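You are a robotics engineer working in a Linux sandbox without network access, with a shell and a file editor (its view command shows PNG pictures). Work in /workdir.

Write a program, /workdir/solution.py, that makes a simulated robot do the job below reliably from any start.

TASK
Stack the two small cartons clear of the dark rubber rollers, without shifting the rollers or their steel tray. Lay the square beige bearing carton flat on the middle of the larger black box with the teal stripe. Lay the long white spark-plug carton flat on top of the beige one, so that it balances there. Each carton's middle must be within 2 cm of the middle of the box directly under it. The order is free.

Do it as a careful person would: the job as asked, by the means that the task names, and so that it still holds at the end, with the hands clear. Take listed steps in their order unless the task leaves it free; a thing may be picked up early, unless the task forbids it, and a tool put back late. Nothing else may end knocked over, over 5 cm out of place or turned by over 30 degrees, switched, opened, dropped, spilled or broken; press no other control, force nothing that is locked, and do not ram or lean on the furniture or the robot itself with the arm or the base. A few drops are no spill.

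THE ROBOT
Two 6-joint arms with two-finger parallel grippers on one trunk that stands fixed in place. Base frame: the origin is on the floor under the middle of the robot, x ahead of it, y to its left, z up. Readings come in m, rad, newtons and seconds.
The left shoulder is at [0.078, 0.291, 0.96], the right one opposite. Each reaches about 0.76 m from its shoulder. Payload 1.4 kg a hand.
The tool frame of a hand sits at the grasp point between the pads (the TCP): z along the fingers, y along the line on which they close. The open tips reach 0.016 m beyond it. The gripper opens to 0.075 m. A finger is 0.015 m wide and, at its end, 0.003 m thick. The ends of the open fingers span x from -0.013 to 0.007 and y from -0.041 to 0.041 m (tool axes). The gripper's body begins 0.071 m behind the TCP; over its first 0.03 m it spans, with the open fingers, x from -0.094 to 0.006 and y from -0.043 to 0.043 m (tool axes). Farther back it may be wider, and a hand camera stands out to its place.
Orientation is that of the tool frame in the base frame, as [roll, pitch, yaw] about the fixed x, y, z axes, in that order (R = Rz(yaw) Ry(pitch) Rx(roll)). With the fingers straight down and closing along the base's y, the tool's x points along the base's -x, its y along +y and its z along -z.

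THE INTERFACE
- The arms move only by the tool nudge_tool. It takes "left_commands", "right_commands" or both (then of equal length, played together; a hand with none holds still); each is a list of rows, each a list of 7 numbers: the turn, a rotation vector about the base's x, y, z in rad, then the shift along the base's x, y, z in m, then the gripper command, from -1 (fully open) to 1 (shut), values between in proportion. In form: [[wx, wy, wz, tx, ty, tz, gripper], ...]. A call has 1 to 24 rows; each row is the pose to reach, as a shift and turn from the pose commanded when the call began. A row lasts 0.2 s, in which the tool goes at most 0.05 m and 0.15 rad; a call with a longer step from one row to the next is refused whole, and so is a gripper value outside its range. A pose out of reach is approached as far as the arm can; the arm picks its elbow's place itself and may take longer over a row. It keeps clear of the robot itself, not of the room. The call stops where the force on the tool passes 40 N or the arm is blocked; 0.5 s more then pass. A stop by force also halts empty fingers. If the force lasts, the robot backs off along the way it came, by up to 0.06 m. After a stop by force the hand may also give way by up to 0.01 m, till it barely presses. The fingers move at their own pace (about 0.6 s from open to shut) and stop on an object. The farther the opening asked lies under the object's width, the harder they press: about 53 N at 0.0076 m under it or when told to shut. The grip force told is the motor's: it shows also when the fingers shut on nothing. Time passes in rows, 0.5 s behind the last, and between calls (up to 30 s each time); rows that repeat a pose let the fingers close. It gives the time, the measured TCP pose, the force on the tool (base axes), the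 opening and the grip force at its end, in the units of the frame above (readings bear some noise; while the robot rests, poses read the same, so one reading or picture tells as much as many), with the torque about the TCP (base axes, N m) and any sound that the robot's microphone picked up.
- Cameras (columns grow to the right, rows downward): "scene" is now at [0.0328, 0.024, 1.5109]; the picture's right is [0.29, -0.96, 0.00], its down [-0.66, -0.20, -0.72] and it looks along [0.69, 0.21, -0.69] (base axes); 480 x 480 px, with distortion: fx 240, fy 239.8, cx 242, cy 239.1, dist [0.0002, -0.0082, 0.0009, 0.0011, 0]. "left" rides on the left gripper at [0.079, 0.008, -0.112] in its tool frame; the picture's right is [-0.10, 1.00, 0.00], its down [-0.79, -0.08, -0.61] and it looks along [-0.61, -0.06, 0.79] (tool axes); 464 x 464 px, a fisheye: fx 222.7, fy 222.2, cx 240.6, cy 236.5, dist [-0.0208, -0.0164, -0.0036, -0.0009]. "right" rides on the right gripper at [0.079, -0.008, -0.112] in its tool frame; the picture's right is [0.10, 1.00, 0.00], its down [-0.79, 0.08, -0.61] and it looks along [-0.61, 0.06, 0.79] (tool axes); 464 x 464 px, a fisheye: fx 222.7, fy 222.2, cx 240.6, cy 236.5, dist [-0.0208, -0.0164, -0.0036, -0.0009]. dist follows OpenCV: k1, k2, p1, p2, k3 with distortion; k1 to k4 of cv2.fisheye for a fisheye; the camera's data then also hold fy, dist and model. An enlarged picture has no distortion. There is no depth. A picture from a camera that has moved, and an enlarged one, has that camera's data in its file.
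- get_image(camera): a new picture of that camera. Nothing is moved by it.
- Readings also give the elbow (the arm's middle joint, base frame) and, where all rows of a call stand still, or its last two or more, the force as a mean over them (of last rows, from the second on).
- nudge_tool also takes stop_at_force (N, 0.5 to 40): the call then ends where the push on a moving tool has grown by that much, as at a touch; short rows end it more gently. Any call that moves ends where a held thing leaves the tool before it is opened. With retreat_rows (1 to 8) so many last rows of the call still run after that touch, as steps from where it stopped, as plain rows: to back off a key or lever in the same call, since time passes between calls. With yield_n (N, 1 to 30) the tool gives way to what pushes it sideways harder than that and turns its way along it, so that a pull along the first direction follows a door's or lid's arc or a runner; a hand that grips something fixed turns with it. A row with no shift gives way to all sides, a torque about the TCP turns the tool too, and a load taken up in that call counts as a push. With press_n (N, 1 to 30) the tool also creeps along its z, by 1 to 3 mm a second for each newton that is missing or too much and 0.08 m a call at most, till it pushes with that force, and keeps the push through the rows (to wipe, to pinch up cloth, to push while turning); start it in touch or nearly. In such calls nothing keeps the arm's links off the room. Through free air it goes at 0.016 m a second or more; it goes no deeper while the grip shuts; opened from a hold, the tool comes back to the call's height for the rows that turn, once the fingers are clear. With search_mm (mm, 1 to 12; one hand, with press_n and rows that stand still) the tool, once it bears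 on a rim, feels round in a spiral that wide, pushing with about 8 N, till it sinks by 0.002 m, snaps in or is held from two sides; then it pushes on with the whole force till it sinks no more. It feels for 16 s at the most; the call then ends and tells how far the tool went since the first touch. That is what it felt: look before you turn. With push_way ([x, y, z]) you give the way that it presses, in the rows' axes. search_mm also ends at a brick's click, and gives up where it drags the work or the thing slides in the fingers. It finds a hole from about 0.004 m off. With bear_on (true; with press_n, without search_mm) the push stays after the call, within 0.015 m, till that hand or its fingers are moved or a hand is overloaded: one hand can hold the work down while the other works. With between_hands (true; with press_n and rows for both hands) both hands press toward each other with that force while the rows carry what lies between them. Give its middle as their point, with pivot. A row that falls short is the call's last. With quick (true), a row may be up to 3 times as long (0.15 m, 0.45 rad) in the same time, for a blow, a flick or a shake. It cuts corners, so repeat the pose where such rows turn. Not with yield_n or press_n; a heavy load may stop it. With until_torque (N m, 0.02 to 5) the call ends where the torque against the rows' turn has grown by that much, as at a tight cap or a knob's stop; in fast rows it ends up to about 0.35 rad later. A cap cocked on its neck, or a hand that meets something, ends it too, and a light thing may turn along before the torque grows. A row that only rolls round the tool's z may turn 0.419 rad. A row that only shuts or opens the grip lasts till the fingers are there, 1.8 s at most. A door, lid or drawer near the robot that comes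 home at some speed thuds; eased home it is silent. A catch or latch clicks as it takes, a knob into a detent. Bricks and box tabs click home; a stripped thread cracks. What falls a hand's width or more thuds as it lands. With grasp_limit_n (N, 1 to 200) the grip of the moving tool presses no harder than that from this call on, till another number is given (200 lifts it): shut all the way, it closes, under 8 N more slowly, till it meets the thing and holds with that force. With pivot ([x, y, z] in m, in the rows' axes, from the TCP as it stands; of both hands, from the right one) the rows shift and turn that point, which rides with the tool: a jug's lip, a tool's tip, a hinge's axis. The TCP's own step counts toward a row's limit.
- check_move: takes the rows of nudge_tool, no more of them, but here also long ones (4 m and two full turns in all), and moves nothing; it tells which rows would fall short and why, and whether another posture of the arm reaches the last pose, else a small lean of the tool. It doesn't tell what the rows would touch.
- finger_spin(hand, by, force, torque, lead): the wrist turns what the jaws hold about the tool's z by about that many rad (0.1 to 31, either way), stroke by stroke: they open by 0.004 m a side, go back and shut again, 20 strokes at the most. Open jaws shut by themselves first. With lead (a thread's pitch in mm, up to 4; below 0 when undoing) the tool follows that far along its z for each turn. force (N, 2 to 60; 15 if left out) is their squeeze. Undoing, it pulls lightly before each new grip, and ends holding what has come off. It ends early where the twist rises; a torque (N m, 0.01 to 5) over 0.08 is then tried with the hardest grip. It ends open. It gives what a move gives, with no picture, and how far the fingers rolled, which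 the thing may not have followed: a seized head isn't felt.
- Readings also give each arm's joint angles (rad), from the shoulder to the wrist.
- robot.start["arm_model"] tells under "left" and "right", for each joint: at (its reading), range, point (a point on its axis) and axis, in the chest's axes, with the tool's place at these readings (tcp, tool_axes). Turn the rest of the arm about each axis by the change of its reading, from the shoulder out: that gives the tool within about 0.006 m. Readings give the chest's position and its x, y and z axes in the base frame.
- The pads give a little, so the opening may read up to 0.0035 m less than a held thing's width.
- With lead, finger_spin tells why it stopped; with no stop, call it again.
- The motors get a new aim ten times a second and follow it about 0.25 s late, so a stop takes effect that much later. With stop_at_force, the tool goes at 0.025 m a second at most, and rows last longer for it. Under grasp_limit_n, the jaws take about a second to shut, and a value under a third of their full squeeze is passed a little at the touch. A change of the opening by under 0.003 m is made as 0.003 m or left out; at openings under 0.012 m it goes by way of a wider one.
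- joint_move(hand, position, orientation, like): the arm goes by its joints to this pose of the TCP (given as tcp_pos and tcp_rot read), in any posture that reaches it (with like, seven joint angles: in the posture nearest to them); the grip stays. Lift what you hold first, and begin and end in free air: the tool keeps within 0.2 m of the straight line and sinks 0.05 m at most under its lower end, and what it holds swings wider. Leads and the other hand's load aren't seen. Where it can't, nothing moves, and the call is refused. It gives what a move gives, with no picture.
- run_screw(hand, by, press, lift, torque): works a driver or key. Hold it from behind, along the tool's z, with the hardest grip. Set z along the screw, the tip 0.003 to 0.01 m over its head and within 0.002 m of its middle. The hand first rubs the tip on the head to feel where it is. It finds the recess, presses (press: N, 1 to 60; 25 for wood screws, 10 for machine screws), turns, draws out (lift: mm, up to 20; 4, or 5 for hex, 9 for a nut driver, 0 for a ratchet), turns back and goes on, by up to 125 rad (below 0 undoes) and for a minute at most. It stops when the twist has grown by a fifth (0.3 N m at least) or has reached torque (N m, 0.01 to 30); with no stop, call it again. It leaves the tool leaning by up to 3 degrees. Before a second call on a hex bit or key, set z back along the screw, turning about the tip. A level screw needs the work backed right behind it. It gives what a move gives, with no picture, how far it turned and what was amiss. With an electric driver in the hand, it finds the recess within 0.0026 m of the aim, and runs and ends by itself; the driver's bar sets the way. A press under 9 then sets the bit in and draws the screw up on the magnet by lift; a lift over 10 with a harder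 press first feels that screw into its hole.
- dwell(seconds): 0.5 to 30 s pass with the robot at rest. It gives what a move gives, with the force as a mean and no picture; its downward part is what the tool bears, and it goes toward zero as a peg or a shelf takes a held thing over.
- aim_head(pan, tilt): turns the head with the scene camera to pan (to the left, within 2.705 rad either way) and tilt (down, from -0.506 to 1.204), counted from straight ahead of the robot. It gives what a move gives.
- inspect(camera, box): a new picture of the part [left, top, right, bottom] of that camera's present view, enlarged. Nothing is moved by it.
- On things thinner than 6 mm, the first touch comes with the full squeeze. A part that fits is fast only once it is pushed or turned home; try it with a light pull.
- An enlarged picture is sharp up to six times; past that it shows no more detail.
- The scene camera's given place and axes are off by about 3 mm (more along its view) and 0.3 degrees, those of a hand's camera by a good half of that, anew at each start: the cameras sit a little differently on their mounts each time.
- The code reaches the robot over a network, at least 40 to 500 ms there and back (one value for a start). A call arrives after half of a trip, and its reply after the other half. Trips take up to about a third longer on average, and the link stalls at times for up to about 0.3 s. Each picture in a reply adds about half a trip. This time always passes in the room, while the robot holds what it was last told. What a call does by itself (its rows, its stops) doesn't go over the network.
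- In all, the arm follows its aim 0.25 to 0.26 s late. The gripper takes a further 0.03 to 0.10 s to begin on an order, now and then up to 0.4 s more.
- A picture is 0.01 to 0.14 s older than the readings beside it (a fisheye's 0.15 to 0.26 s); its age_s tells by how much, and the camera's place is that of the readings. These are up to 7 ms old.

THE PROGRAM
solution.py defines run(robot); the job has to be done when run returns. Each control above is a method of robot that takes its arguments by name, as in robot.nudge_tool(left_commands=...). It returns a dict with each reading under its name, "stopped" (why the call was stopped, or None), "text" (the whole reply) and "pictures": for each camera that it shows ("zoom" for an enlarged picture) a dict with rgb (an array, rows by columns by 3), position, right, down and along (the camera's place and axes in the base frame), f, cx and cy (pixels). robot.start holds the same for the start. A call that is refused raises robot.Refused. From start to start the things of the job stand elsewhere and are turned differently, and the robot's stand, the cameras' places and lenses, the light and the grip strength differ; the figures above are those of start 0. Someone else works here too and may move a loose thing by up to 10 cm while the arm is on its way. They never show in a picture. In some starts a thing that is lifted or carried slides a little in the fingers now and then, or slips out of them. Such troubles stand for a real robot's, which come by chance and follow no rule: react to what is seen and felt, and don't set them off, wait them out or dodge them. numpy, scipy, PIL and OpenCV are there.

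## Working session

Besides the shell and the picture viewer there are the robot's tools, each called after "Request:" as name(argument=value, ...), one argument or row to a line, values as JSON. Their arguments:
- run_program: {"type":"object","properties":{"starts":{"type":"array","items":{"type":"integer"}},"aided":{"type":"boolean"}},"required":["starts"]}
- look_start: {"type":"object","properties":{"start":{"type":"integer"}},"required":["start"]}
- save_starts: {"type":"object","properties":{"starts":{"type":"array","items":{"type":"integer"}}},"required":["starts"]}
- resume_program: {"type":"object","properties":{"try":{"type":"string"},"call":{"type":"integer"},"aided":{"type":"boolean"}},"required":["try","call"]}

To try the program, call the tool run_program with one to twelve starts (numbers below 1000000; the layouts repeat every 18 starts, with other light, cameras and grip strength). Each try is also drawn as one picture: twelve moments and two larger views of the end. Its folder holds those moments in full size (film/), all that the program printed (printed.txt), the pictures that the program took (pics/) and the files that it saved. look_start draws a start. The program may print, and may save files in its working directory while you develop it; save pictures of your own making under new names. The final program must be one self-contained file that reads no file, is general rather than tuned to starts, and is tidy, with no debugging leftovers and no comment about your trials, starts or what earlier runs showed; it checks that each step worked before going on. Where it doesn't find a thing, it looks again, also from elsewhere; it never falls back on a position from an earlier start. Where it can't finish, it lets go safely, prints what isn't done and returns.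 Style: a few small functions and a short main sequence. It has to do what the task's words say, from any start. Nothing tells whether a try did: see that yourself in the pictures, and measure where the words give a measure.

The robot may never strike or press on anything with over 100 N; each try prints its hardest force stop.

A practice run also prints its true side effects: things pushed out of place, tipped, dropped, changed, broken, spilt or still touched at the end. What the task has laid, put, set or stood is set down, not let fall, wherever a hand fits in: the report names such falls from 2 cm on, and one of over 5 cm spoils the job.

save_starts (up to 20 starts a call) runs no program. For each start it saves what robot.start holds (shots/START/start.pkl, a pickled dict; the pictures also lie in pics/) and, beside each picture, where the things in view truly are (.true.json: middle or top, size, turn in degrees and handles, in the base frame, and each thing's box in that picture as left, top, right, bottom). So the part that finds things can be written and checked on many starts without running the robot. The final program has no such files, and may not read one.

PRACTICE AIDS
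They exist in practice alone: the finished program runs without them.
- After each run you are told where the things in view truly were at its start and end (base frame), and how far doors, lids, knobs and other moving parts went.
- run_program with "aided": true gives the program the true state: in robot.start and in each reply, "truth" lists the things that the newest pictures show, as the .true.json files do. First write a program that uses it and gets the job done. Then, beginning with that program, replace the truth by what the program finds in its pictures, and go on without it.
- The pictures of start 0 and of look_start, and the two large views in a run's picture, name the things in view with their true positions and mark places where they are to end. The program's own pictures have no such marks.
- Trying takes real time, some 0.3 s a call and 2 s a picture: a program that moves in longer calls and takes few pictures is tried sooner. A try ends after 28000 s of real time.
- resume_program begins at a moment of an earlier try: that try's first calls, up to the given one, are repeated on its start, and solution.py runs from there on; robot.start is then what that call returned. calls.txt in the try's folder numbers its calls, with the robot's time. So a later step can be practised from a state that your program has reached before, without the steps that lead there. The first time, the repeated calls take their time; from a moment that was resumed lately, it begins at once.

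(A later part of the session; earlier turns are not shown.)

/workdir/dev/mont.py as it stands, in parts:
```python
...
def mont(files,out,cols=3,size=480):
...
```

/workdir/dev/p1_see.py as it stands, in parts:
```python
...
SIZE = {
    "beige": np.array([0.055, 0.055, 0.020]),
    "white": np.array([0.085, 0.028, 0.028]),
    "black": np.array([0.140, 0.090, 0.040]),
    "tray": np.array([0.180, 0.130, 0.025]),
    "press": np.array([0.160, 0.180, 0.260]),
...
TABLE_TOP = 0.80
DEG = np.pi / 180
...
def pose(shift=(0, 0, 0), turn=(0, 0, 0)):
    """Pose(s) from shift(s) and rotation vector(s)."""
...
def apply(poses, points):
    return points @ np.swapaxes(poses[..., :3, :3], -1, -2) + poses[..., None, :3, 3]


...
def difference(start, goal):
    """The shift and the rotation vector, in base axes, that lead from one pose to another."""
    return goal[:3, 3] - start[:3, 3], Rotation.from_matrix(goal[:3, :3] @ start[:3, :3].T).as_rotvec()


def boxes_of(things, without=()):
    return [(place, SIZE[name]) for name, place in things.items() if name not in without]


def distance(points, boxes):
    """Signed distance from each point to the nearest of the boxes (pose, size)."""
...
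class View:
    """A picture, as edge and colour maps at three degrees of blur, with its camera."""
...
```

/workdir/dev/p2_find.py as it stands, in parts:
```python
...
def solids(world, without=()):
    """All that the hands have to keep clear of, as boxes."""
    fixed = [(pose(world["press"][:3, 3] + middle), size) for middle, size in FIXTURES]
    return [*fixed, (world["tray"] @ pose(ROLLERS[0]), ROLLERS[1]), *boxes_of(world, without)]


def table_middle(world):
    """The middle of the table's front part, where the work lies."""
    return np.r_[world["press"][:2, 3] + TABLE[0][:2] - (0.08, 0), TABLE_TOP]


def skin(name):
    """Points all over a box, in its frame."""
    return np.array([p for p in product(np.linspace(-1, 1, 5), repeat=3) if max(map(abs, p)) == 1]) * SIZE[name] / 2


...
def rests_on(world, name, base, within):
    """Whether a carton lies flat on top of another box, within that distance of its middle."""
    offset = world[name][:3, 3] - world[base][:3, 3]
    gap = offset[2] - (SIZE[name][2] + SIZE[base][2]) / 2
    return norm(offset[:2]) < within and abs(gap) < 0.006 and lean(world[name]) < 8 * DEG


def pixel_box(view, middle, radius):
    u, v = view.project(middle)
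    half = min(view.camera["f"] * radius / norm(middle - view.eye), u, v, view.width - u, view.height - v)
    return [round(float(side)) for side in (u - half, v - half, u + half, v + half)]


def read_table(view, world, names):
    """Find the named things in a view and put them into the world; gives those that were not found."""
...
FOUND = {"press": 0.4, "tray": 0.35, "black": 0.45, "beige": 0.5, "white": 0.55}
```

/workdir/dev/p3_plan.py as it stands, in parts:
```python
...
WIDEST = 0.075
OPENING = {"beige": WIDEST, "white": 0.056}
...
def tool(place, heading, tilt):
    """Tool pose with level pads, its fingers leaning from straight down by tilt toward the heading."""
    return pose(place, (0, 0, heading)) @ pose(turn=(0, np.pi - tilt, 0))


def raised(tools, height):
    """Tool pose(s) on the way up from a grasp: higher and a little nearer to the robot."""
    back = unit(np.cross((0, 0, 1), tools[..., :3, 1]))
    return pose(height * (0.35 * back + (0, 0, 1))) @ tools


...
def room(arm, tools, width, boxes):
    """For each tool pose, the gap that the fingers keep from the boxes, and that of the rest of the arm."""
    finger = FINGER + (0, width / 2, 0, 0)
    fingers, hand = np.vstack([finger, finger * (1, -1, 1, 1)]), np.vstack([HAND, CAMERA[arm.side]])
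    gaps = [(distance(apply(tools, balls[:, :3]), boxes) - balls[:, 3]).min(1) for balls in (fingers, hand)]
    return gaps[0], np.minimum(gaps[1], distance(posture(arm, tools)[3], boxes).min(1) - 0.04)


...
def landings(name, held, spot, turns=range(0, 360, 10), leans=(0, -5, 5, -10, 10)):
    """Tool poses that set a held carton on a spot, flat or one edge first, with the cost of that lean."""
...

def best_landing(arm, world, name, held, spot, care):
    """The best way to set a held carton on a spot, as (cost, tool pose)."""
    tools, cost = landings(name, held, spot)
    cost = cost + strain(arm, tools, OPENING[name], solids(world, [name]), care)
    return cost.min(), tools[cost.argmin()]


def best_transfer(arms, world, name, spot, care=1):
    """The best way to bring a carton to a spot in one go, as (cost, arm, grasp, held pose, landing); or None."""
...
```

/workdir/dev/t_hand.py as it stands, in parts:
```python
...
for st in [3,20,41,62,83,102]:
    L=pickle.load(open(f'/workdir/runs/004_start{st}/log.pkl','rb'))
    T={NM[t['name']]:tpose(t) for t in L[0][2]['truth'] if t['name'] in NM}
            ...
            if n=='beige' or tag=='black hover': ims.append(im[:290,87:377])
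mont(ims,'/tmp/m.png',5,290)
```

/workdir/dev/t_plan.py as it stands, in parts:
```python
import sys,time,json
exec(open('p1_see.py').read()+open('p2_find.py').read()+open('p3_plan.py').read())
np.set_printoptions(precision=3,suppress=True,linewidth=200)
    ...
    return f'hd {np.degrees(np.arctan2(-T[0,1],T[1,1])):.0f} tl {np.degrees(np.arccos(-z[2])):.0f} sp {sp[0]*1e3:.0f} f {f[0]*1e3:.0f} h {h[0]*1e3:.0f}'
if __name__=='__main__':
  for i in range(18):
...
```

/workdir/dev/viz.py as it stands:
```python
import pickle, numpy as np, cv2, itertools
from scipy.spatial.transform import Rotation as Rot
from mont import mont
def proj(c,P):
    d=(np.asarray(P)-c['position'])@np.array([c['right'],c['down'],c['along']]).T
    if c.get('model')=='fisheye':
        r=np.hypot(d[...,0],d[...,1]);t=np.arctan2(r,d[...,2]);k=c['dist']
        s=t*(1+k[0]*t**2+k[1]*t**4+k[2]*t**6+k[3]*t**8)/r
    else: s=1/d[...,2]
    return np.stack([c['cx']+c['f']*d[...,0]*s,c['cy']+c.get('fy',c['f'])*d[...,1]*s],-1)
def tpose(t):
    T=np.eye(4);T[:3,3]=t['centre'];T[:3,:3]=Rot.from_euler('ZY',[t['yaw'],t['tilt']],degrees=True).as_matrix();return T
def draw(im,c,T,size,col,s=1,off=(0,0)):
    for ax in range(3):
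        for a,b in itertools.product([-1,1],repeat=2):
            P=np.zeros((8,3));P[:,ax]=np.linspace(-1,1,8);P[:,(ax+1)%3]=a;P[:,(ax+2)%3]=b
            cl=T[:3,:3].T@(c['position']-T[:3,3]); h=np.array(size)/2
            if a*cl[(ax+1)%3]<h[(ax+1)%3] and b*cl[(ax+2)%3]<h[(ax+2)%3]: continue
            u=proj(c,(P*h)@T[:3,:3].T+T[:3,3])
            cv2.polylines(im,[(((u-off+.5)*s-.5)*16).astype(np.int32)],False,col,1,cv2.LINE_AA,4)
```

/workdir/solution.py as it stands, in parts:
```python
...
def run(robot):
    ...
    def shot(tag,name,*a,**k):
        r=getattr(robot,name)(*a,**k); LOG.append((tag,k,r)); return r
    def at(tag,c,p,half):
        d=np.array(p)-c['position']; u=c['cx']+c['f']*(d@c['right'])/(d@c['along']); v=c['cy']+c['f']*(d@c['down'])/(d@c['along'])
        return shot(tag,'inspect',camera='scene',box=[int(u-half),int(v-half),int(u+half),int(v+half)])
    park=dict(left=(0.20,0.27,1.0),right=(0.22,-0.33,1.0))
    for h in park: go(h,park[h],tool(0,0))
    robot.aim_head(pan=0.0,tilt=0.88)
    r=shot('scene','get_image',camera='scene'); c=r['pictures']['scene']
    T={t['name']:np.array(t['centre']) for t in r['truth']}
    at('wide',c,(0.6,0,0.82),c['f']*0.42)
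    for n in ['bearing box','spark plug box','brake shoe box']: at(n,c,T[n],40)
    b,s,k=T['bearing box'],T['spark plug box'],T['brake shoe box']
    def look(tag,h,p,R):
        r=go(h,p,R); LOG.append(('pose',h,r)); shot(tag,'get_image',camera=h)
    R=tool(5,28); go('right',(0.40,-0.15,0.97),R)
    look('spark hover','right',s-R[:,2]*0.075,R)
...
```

```bash
cd /workdir/dev; cat > p4_act.py <<'E'


# ---------------------------------------------------------------- acting

PARK = {"left": tool((0.20, 0.27, 1.0), 0, 0), "right": tool((0.22, -0.33, 1.0), 0, 0)}
READY = {"left": tool((0.33, 0.13, 1.0), -0.25, 0.5), "right": tool((0.33, -0.17, 1.0), 0.25, 0.5)}
SAFE_HEIGHT = TABLE_TOP + 0.16
GRIP_FORCE = 12


class Trouble(Exception):
    """A step has not worked."""


class Arm:
    """One arm. Its true tool pose is the read one times an error, which the hand camera keeps measuring."""

    def __init__(self, robot, side):
        self.robot, self.side, self.reply = robot, side, robot.start
        self.error, self.grip = np.eye(4), -1.0

    def reading(self):
        turn = Rotation.from_euler("xyz", self.reply[f"{self.side}_tcp_rot"]).as_rotvec()
        return pose(self.reply[f"{self.side}_tcp_pos"], turn)

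    def place(self):
        return self.reading() @ self.error

    def width(self):
        return self.reply[f"{self.side}_width"]

    def play(self, steps, **options):
        rows = [[*map(float, step), self.grip] for step in steps]
        self.reply = self.robot.nudge_tool(**{f"{self.side}_commands": rows}, **options)
        if self.reply["stopped"]:
            raise Trouble(f"the {self.side} arm was stopped: {self.reply['stopped']}")

    def move(self, goal, pace=0.012, tries=1):
        """Go straight to a pose; further tries make up for what the soft joints lag behind."""
        for _ in range(tries):
            shift, turn = difference(self.reading(), goal @ inv(self.error))
            if norm(shift) < 0.0012 and norm(turn) < 0.015:
                return
            count = min(int(max(norm(shift) / pace, norm(turn) / 0.09)) + 1, 23)
            self.play(np.outer([*np.linspace(0, 1, count + 1)[1:], 1], np.r_[turn, shift]))

    def open(self, width):
        self.grip = 1 - 2 * width / WIDEST
        self.play(np.zeros((2, 6)))

    def shut(self):
        self.grip = 1.0
        self.play(np.zeros((4, 6)), grasp_limit_n=GRIP_FORCE)

    def look(self):
        """The hand camera's view, in the tool's frame."""
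        return View(self.robot.get_image(camera=self.side)["pictures"][self.side], inv(self.reading()))

    def fingers(self):
        return [(pose((-0.04, y * (self.width() / 2 + 0.0125), -0.03)), (0.095, 0.025, 0.09)) for y in (-1, 1)]

    def locate(self, view, world, names, spread, boxes=()):
        """Correct the hand's error by where it sees the named things; tells whether they were there."""
        seen = {name: inv(self.place()) @ place for name, place in world.items()}
        move, match = fit(view, {name: seen[name] for name in names}, np.eye(4), np.repeat(spread, 3),
                          [*boxes, *self.fingers(), *boxes_of(seen, names)], count=150 if len(names) == 1 else 250)
        there = match > (SIGHTED[names[0]] if len(names) == 1 else SIGHTED["all"])
        if there:
            self.error = self.error @ inv(move)
        return there

    def park(self):
        if self.place()[0, 3] > READY[self.side][0, 3]:
            self.move(raised(self.place(), max(SAFE_HEIGHT - self.place()[2, 3], 0.0)), 0.025)
            self.move(READY[self.side], 0.035)
        self.move(PARK[self.side] @ self.error, 0.035)


SIGHTED = {"all": 0.3, "black": 0.42, "beige": 0.42, "white": 0.5}
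WIDE, NARROW = (0.010, 0.06), (0.005, 0.025)  # how far a hand may be off (shift, turn): at first, and once measured


def survey(robot, arms):
    """Where everything is, as seen by the head and, for what that does not show, by the hands."""
    world, missing = {}, list(SIZE)
    for pan, tilt in ((0, 0.88), (0.2, 0.8), (-0.2, 0.95)):
        robot.aim_head(pan=pan, tilt=tilt)
        view = View(robot.get_image(camera="scene")["pictures"]["scene"])
        press, match = find(view, "press", (0.8, 0), (0.3, 0.45), 0.015)
        if match > FOUND["press"]:
            box = pixel_box(view, table_middle({"press": press}), 0.34)
            view = View(robot.inspect(camera="scene", box=box)["pictures"]["zoom"])
            world = {"press": find(view, "press", press[:2, 3], (0.02, 0.02), 0.008)[0]}
            missing = read_table(view, world, list(SIZE))
            if not missing:
                return world
    for arm, aside in zip(arms, (0.08, -0.08)):
        if missing and world:
            arm.move(READY[arm.side], 0.035)
            arm.move(tool(table_middle(world) + (-0.1, aside, 0.2), 0, 25 * DEG), 0.035)
            view = arm.look()
            arm.locate(view, world, list(world), WIDE)
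            missing = read_table(View(view.camera, arm.place() @ inv(arm.reading())), world, missing)
            arm.park()
    if missing:
        raise Trouble(f"not found: {', '.join(missing)}")
    return world


def pick(arm, world, name, spot):
    """Take a carton, steering by the hand camera; gives its pose in the hand."""
    grasp = best_transfer([arm], world, name, spot)[2]
    arm.grip = 1 - 2 * OPENING[name] / WIDEST
    arm.move(READY[arm.side], 0.035)
    arm.move(raised(grasp, max(SAFE_HEIGHT - grasp[2, 3], 0.1)), 0.03)
    view = arm.look()
    if not (arm.locate(view, world, list(world), WIDE) and arm.locate(view, world, [name], NARROW)):
        raise Trouble(f"the {name} carton is not where it was")
    plan = best_transfer([arm], world, name, spot, care=0.5)
    if plan is None:
        raise Trouble(f"the {arm.side} arm has no room for the {name} carton")
    grasp, held = plan[2:4]
    for height in (0.055, 0.025, 0, 0, 0):
        arm.move(raised(grasp, height), tries=3)
        if not arm.locate(arm.look(), world, [name], NARROW):
            raise Trouble(f"the {name} carton is not where it was")
        if (abs((inv(grasp) @ arm.place())[:3, 3]) < (0.003, 0.0015, 0.003)).all():
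            break
    arm.shut()
    if not holds(arm, name):
        raise Trouble(f"the fingers missed the {name} carton")
    return held


def holds(arm, name):
    return -0.005 < arm.width() - SIZE[name][1] < 0.004


def check_hold(arm, view, name, held):
    """The carton's pose in the hand as it is now, for it may have slid."""
    move, match = fit(view, {name: held}, np.eye(4), (0.006, 0.0015, 0.006, 0.03, 0.2, 0.03))
    if not holds(arm, name) or match < 0.35:
        raise Trouble(f"the {name} carton is no longer in the hand")
    return move @ held


def carry(arm, world, name, held, landing):
    """Lift the carton and bring it over its landing, no higher than needed."""
    start, boxes, options = arm.place(), solids(world), []
    for height in (0.045, 0.06, 0.08, 0.11):
        path = between(raised(start, height), raised(landing, height))
        gap = min(np.min(room(arm, path, arm.width(), boxes)), distance(apply(path @ held, skin(name)), boxes).min())
        options.append((min(gap, 0.022), -height))
    height = -max(options)[1]
    arm.move(raised(start, height))
    arm.move(raised(landing, height), 0.02)


def lay(arm, world, name, held, base, spot):
    """Set the held carton down on a box or on the table, and take the hand away."""
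    landing = best_landing(arm, world, name, held, spot, 0.5)[1]
    carry(arm, world, name, held, landing)
    for height in (0.04, 0.015, 0):
        view = arm.look()
        held = check_hold(arm, view, name, held)
        load = [(held, SIZE[name])]
        arm.locate(view, world, list(world), WIDE if height > 0.03 else NARROW, load)
        if base and not arm.locate(view, world, [base], NARROW, load):
            raise Trouble(f"the {base} box is not where it was")
        cost, landing = best_landing(arm, world, name, held, spot, 0.2, near=landing)
        arm.move(raised(landing, height), tries=2)
    arm.open(OPENING[name])
    arm.move(raised(arm.place(), 0.05))


def finished(world):
    return rests_on(world, "beige", "black", 0.012) and rests_on(world, "white", "beige", 0.012)


def transfer(arms, world):
    step = next_step(arms, world)
    if step is None:
        raise Trouble("no hand can get at the next carton")
    name, base, spot = step
    arm = best_transfer(arms, world, name, spot)[1]
    try:
        held = pick(arm, world, name, spot)
        lay(arm, {other: world[other] for other in world if other != name}, name, held, base, spot)
    except Trouble:
        arm.open(OPENING[name])
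        raise
    finally:
        arm.park()


def run(robot):
    arms = [Arm(robot, "left"), Arm(robot, "right")]
    for arm in arms:
        arm.park()
    for _ in range(7):
        try:
            world = survey(robot, arms)
            if finished(world):
                print("Both cartons are stacked on the black box.")
                return
            transfer(arms, world)
        except Trouble as trouble:
            print(f"Looking again: {trouble}.")
    print("Not done.")
E
python3 - <<'E'
s=open('p1_see.py').read()
s=s.replace('''def boxes_of(''','''def between(start, goal):
    """Poses along the straight way from one pose to another."""
    shift, turn = difference(start, goal)
    share = np.linspace(0, 1, 25)[:, None]
    return pose(start[:3, 3] + share * shift, share * turn) @ pose(-start[:3, 3]) @ start


def boxes_of(''')
open('p1_see.py','w').write(s)
s=open('p3_plan.py').read()
s=s.replace('''def best_landing(arm, world, name, held, spot, care):
    """The best way to set a held carton on a spot, as (cost, tool pose)."""
    tools, cost = landings(name, held, spot)
''','''def best_landing(arm, world, name, held, spot, care, near=None):
    """The best way to set a held carton on a spot, as (cost, tool pose); near: a pose to keep to if it can."""
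    tools, cost = landings(name, held, spot)
    if near is not None:
        cost = cost + 10 * norm(tools[:, :3, 1] - near[:3, 1], axis=1)
''')
open('p3_plan.py','w').write(s)
E
cat > debug.py <<'E'


# ======================================================= DEBUG WRAPPER (not in the final program)
import pickle as _pk, sys as _sys, traceback as _tb
np.set_printoptions(precision=1, suppress=True, linewidth=200)
_LOG, _VIEWS, _OUT = [], [], []
def _p(*a): _OUT.append(' '.join(str(x) for x in a))
_fit, _run, _settle = fit, run, settle
def fit(view, things, frame, spread, boxes=(), count=150):
    move, match = _fit(view, things, frame, spread, boxes, count)
    if not any(v is view.camera for v in _VIEWS): _VIEWS.append(view.camera)
    idx = [i for i, v in enumerate(_VIEWS) if v is view.camera][0]
    who = _sys._getframe(1).f_code.co_name
    _LOG.append(dict(kind='fit', who=who, view=idx, eye=view.eye, axes=view.axes, things=dict(things), frame=frame, spread=spread, boxes=list(boxes), move=move, match=match, count=count))
    if who != 'find':
        _p(f'    v{idx} {who} {"+".join(things) if len(things)==1 else "all"} {match:.2f} d', move[:3, 3] * 1000, Rotation.from_matrix(move[:3, :3]).as_rotvec() / DEG)
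    return move, match
_find = find
def find(view, name, *a, **k):
    place, match = _find(view, name, *a, **k)
    _LOG.append(dict(kind='find', view=len(_VIEWS) - 1, eye=view.eye, axes=view.axes, things={name: place}, move=np.eye(4), match=match, who='found'))
    _p(f'    v{len(_VIEWS)-1} find {name} {match:.2f}', place[:3, 3] * 1000, Rotation.from_matrix(place[:3, :3]).as_euler('ZYX', degrees=True))
    return place, match
_survey = survey
def survey(*a):
    w = _survey(*a)
    _LOG.append(dict(kind='world', world=dict(w)))
    _p('WORLD', *[f'{n} {w[n][:3, 3] * 1000}' for n in w])
    return w
_next = next_step
def next_step(arms, world):
    s = _next(arms, world)
    _p('STEP', s and (s[0], s[1], s[2] * 1000), *[f'{a.side} err {a.error[:3,3]*1000} {Rotation.from_matrix(a.error[:3, :3]).as_rotvec() / DEG}' for a in arms])
    return s
_move = Arm.move
def _mv(self, goal, *a, **k):
    n = self.robot.n
    try: _move(self, goal, *a, **k)
    finally:
        s, t = difference(goal, self.place())
        _p(f'  {self.reply["clock"]:.0f}s #{self.robot.n} {self.side[0]} {_sys._getframe(1).f_code.co_name} to', goal[:3, 3] * 1000, f'hd {np.degrees(np.arctan2(-goal[0,1],goal[1,1])):.0f} tl {np.degrees(np.arccos(-goal[2,2])):.0f} x{self.robot.n-n} off', s * 1000, f'{norm(t)/DEG:.1f} w {self.width()*1000:.1f} F', np.array(self.reply[self.side + '_force']))
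Arm.move = _mv
class _Spy:
    def __init__(self, robot): self.robot, self.start, self.Refused, self.n = robot, robot.start, robot.Refused, 0
    def __getattr__(self, name):
        def call(**k):
            r = getattr(self.robot, name)(**k); self.n += 1
            _LOG.append(dict(kind='call', name=name, args=k, n=self.n, reply={a: b for a, b in r.items() if a != 'pictures'}))
            if r.get('stopped'): _p('  STOPPED', r['stopped'])
            for line in r['text'].split('\n'):
                if 'sound' in line or 'heard' in line: _p('  ', line)
            if 'grasp_limit_n' in k:
                h = [x for x in k if 'commands' in x][0].split('_')[0]; _p('  shut', r[h + '_width'], r[h + '_grasp_force'])
            if r.get('truth') and name == 'get_image' and k['camera'] != 'scene':
                _p('      truth', *[f'{t["name"][:5]} {np.array(t["centre"])*1000} {t["yaw"]:.0f}/{t["tilt"]}' for t in r['truth'] if t['name'][:5] in ('beari', 'spark')])
            return r
        return call
import builtins as _b
def print(*a): _p('PRINT', *a); _b.print(*a)
def run(robot):
    try: _run(_Spy(robot))
    except Exception: _p(_tb.format_exc()); raise
    finally:
        open('trace.txt', 'w').write('\n'.join(_OUT) + '\n')
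        _pk.dump((_LOG, _VIEWS), open('log.pkl', 'wb'))
E
cat > build.sh <<'E'
#!/bin/bash
cd /workdir/dev
cat p1_see.py p2_find.py p3_plan.py p4_act.py > core.py
if [ "$1" = debug ]; then cat core.py debug.py > ../solution.py; else cp core.py ../solution.py; fi
python3 -c "exec(open('/workdir/solution.py').read())"
E
cat > show.py <<'E'
"""show.py rundir view_idx... : overlays of the last fit per name in those views -> /tmp/m.png"""
import sys
from viz import *
import core
def render(d,ids,size=400,cols=4,crop=True):
    LOG,V=pickle.load(open(d+'/log.pkl','rb')); ims=[]
    for i in ids or range(len(V)):
        c=dict(V[i]); im=cv2.resize((255*(c['rgb']/255)**.75).astype(np.uint8),None,fx=2,fy=2); txt=[]
        for e in LOG:
            if e.get('view')==i and e['who']!='find':
                c.update(position=e['eye'],right=e['axes'][:,0],down=e['axes'][:,1],along=e['axes'][:,2])
                col=(0,255,255) if len(e['things'])>1 else (255,0,0)
                for n,P in e['things'].items(): draw(im,c,e['move']@P,core.SIZE[n],col,2)
                txt.append(f"{'all' if len(e['things'])>1 else n[:2]}{e['match']:.2f}")
        if crop and c.get('model')=='fisheye': im=im[:680,130:810].copy()
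        cv2.putText(im,f'v{i} '+' '.join(txt),(5,im.shape[0]-10),0,im.shape[0]/900,(255,255,0),2); ims.append(im)
    return ims
if __name__=='__main__':
    ims=render(sys.argv[1],[int(a) for a in sys.argv[2:]])
    cols=min(4,len(ims)); mont(ims,'/tmp/m.png',cols,360 if len(ims)>3 else 480)
E
chmod +x build.sh; ./build.sh debug
```

```text
(no output)
```

Request:
run_program(
  starts=[0],
  aided=true,
)

```text
start 0: the program ran to its end; ended at 226 s after 135 calls; force stops 0; side effects: none; picture: runs/005_start0/film.png
truly, at the start (base frame, m): bearing box middle [0.643, -0.022, 0.842], turned 0.0 degrees; brake shoe box middle [0.585, 0.178, 0.82], turned -124.0 degrees; spark plug box middle [0.537, -0.04, 0.85], turned 0.0 degrees; blast air valve middle [0.338, 0.43, 0.935], turned to -0.0 degrees (shut 0.0, open 90.0); handlebar grip middle [0.57, -0.003, 0.819], turned 0.0 degrees; handlebar grip middle [0.57, -0.04, 0.819], turned 0.0 degrees; steel parts tray middle [0.57, -0.04, 0.812], turned 0.0 degrees; handlebar grip middle [0.57, -0.077, 0.819], turned 0.0 degrees; filter press door middle [0.724, 0.087, 0.934], turned to 0.0 degrees (shut 0.0, open 110.0)
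truly, at the end (base frame, m): bearing box middle [0.643, -0.022, 0.842], turned 0.0 degrees; brake shoe box middle [0.585, 0.178, 0.82], turned -124.0 degrees; spark plug box middle [0.537, -0.04, 0.85], turned 0.0 degrees
truly, parts that move: blast air valve turns from 0 (shut) to 90 (open) degrees: -0 at the start, -0 to -0 on the way, -0 at the end; filter press door turns from 0 (shut) to 110 (open) degrees: 0 at the start, 0 to 0 on the way, 0 at the end; filter press key slides from 0 (shut) to 4 (open) mm: -0 at the start, -0 to -0 on the way, -0 at the end; filter press ram slides from 0 (shut) to 155 (open) mm: 0 at the start, 0 to 0 on the way, 0 at the end
Looking again: not found: beige.
Looking again: not found: beige.
Looking again: not found: beige.
Looking again: not found: beige.
Looking again: not found: beige.
Looking again: not found: beige.
Looking again: not found: beige.
Not done.
```

```bash
cd /workdir; ls; ls dev runs; cat runs/005_start0/trace.txt | head -60
```

```text
dev
pics
runs
shots
solution.py
start0
dev:
build.sh
core.py
debug.py
kin.py
mont.py
p1_see.py
p2_find.py
p3_plan.py
p4_act.py
show.py
t_hand.py
t_plan.py
t_scene.py
viz.py

runs:
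002_start0
003_start0
004_start102
004_start20
004_start3
004_start41
004_start62
004_start83
005_start0
  2s #1 l park to [ 200.  270. 1000.] hd -0 tl 0 x1 off [ 4.1 -1.3  1.1] 0.4 w 75.0 F [ 1.5 -0.7  1.9]
  3s #2 r park to [ 220. -330. 1000.] hd -0 tl 0 x1 off [ 0.3 -0.7  1.4] 0.5 w 75.0 F [3.3 0.1 2.9]
    v0 find press 0.53 [814.7  92.8 930. ] [0.5 0.  0. ]
    v1 find press 0.36 [814.7  91.8 930. ] [0.3 0.  0. ]
    v1 find white 0.79 [539.  -40.  852.4] [-0.3  2.3 -1.3]
    v1 find beige 0.29 [656.6 -21.7 832. ] [90.2 -0.3 18.5]
    v1 find black 0.51 [586.8 177.5 820. ] [-123.9    0.     0. ]
    v1 find tray 0.39 [ 795.  -250.9  812.5] [168.2   0.    0. ]
    v2 find press 0.49 [815.8  94.3 930. ] [0.9 0.  0. ]
    v3 find press 0.42 [816.   92.8 930. ] [0.4 0.  0. ]
    v3 find white 0.66 [539.3 -39.3 853.8] [-0.5  2.1 -2.5]
    v3 find beige 0.28 [651.7 -21.  838.7] [89.9  0.9 20.6]
    v3 find black 0.51 [588.1 178.7 820. ] [-123.7    0.     0. ]
    v3 find tray 0.50 [646.   98.6 812.5] [87.1  0.   0. ]
    v4 find press 0.55 [811.3  91.8 930. ] [1.7 0.  0. ]
    v5 find press 0.34 [812.6  92.5 930. ] [1.6 0.  0. ]
    v5 find white 0.64 [536.5 -40.1 854. ] [-0.1  2.5 -0. ]
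    v5 find beige 0.28 [649.  -22.1 838.7] [90.2  1.2 20.7]
    v5 find black 0.50 [584.8 177.  820. ] [56.1  0.   0. ]
    v5 find tray 0.37 [ 770.5 -245.1  812.5] [168.2   0.    0. ]
  18s #12 l survey to [ 330.  130. 1000.] hd -14 tl 29 x1 off [-8.8  2.7 -3.2] 0.9 w 75.0 F [-0.7  2.6 -1.6]
  20s #13 l survey to [ 522.6   52.5 1000. ] hd -0 tl 25 x1 off [-14.6   2.3  -4.9] 1.6 w 75.0 F [ 2.9 -2.  -0.2]
      truth beari [643. -22. 842.] 0/20 spark [537. -40. 850.] 0/0
    v6 locate all 0.16 d [19.5 17.9 10.5] [-1.4 10.   1.6]
    v6 find beige 0.25 [604.8   9.  794.1] [ 4.6 28.8  7.5]
  20s #14 l park to [508.   54.8 995.1] hd -1 tl 25 x0 off [0. 0. 0.] 0.0 w 75.0 F [ 2.9 -2.  -0.2]
  23s #15 l park to [ 330.  130. 1000.] hd -14 tl 29 x1 off [6.  5.1 5.2] 2.5 w 75.0 F [-3.4  3.4 -2.9]
  26s #16 l park to [ 200.  270. 1000.] hd -0 tl 0 x1 off [ 1.7 -3.   2. ] 0.8 w 75.0 F [ 1.4 -2.4  1.4]
  28s #17 r survey to [ 330. -170. 1000.] hd 14 tl 29 x1 off [-6.1 -0.9 -2.4] 1.3 w 75.0 F [-1.6 -2.1 -2.1]
  30s #18 r survey to [ 522.6 -107.5 1000. ] hd -0 tl 25 x1 off [ 1.1  3.2 -3.5] 1.1 w 75.0 F [5.9 3.2 4.2]
      truth beari [643. -22. 842.] 0/20 spark [537. -40. 850.] 0/0
    v7 locate all 0.14 d [24.9 -2.  12.7] [ 6.8  7.4 -5.4]
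    v7 find beige 0.26 [577.3 -59.  821.8] [11.9 19.7  2.8]
  30s #19 r park to [ 523.7 -104.3  996.5] hd 1 tl 24 x0 off [0. 0. 0.] 0.0 w 75.0 F [5.9 3.2 4.2]
  33s #20 r park to [ 330. -170. 1000.] hd 14 tl 29 x1 off [ 1.4 -5.1 -4.5] 1.5 w 75.0 F [-0.3 -1.4 -4.2]
  35s #21 r park to [ 220. -330. 1000.] hd -0 tl 0 x1 off [2.4 5.1 8.2] 1.3 w 75.0 F [-2.   1.3 -2.1]
PRINT Looking again: not found: beige.
    v8 find press 0.52 [815.2  93.  930. ] [0.9 0.  0. ]
    v9 find press 0.36 [814.9  91.5 930. ] [-0.1  0.   0. ]
    v9 find white 0.80 [533.2 -39.5 860.2] [-0.5  2.9 -1.8]
    v9 find beige 0.28 [653.  -21.3 835.9] [90.3 -0.2 20.9]
    v9 find black 0.51 [586.8 177.8 820. ] [-123.8    0.     0. ]
    v9 find tray 0.44 [673.2  95.9 812.5] [-94.9   0.    0. ]
    v10 find press 0.50 [815.8  94.2 930. ] [1. 0. 0.]
    v11 find press 0.42 [816.2  92.5 930. ] [0.2 0.  0. ]
    v11 find white 0.69 [539.1 -39.4 854.2] [-0.5  2.1 -3. ]
    v11 find beige 0.28 [653.4 -21.1 836.9] [90.1  0.2 20.3]
    v11 find black 0.51 [588.2 178.6 820. ] [-124.    0.    0.]
    v11 find tray 0.42 [646.8  98.6 812.5] [86.9  0.   0. ]
    v12 find press 0.55 [811.5  91.9 930. ] [1.8 0.  0. ]
    v13 find press 0.35 [812.2  92.2 930. ] [1.7 0.  0. ]
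    v13 find white 0.65 [533.7 -40.  857.5] [-0.2  3.1 -1.8]
    v13 find beige 0.28 [646.6 -22.  841.3] [90.4  1.  20.8]
    v13 find black 0.50 [584.7 176.7 820. ] [56.2  0.   0. ]
    v13 find tray 0.38 [573.5 -37.4 812.5] [-0.3  0.   0. ]
  50s #31 l survey to [ 330.  130. 1000.] hd -14 tl 29 x1 off [-5.4  1.8 -2.3] 1.1 w 75.0 F [ 0.3  0.6 -0.6]
  52s #32 l survey to [ 522.2   52.2 1000. ] hd -0 tl 25 x1 off [-15.5   3.9  -0.6] 2.0 w 75.0 F [0.2 0.  0.4]
      truth beari [643. -22. 842.] 0/20 spark [537. -40. 850.] 0/0
    v14 locate all 0.11 d [25.1 15.1 25.4] [-3.4  7.8  1.8]
    v14 find beige 0.23 [604.6   8.5 794.9] [ 5.8 28.2  7.9]
```

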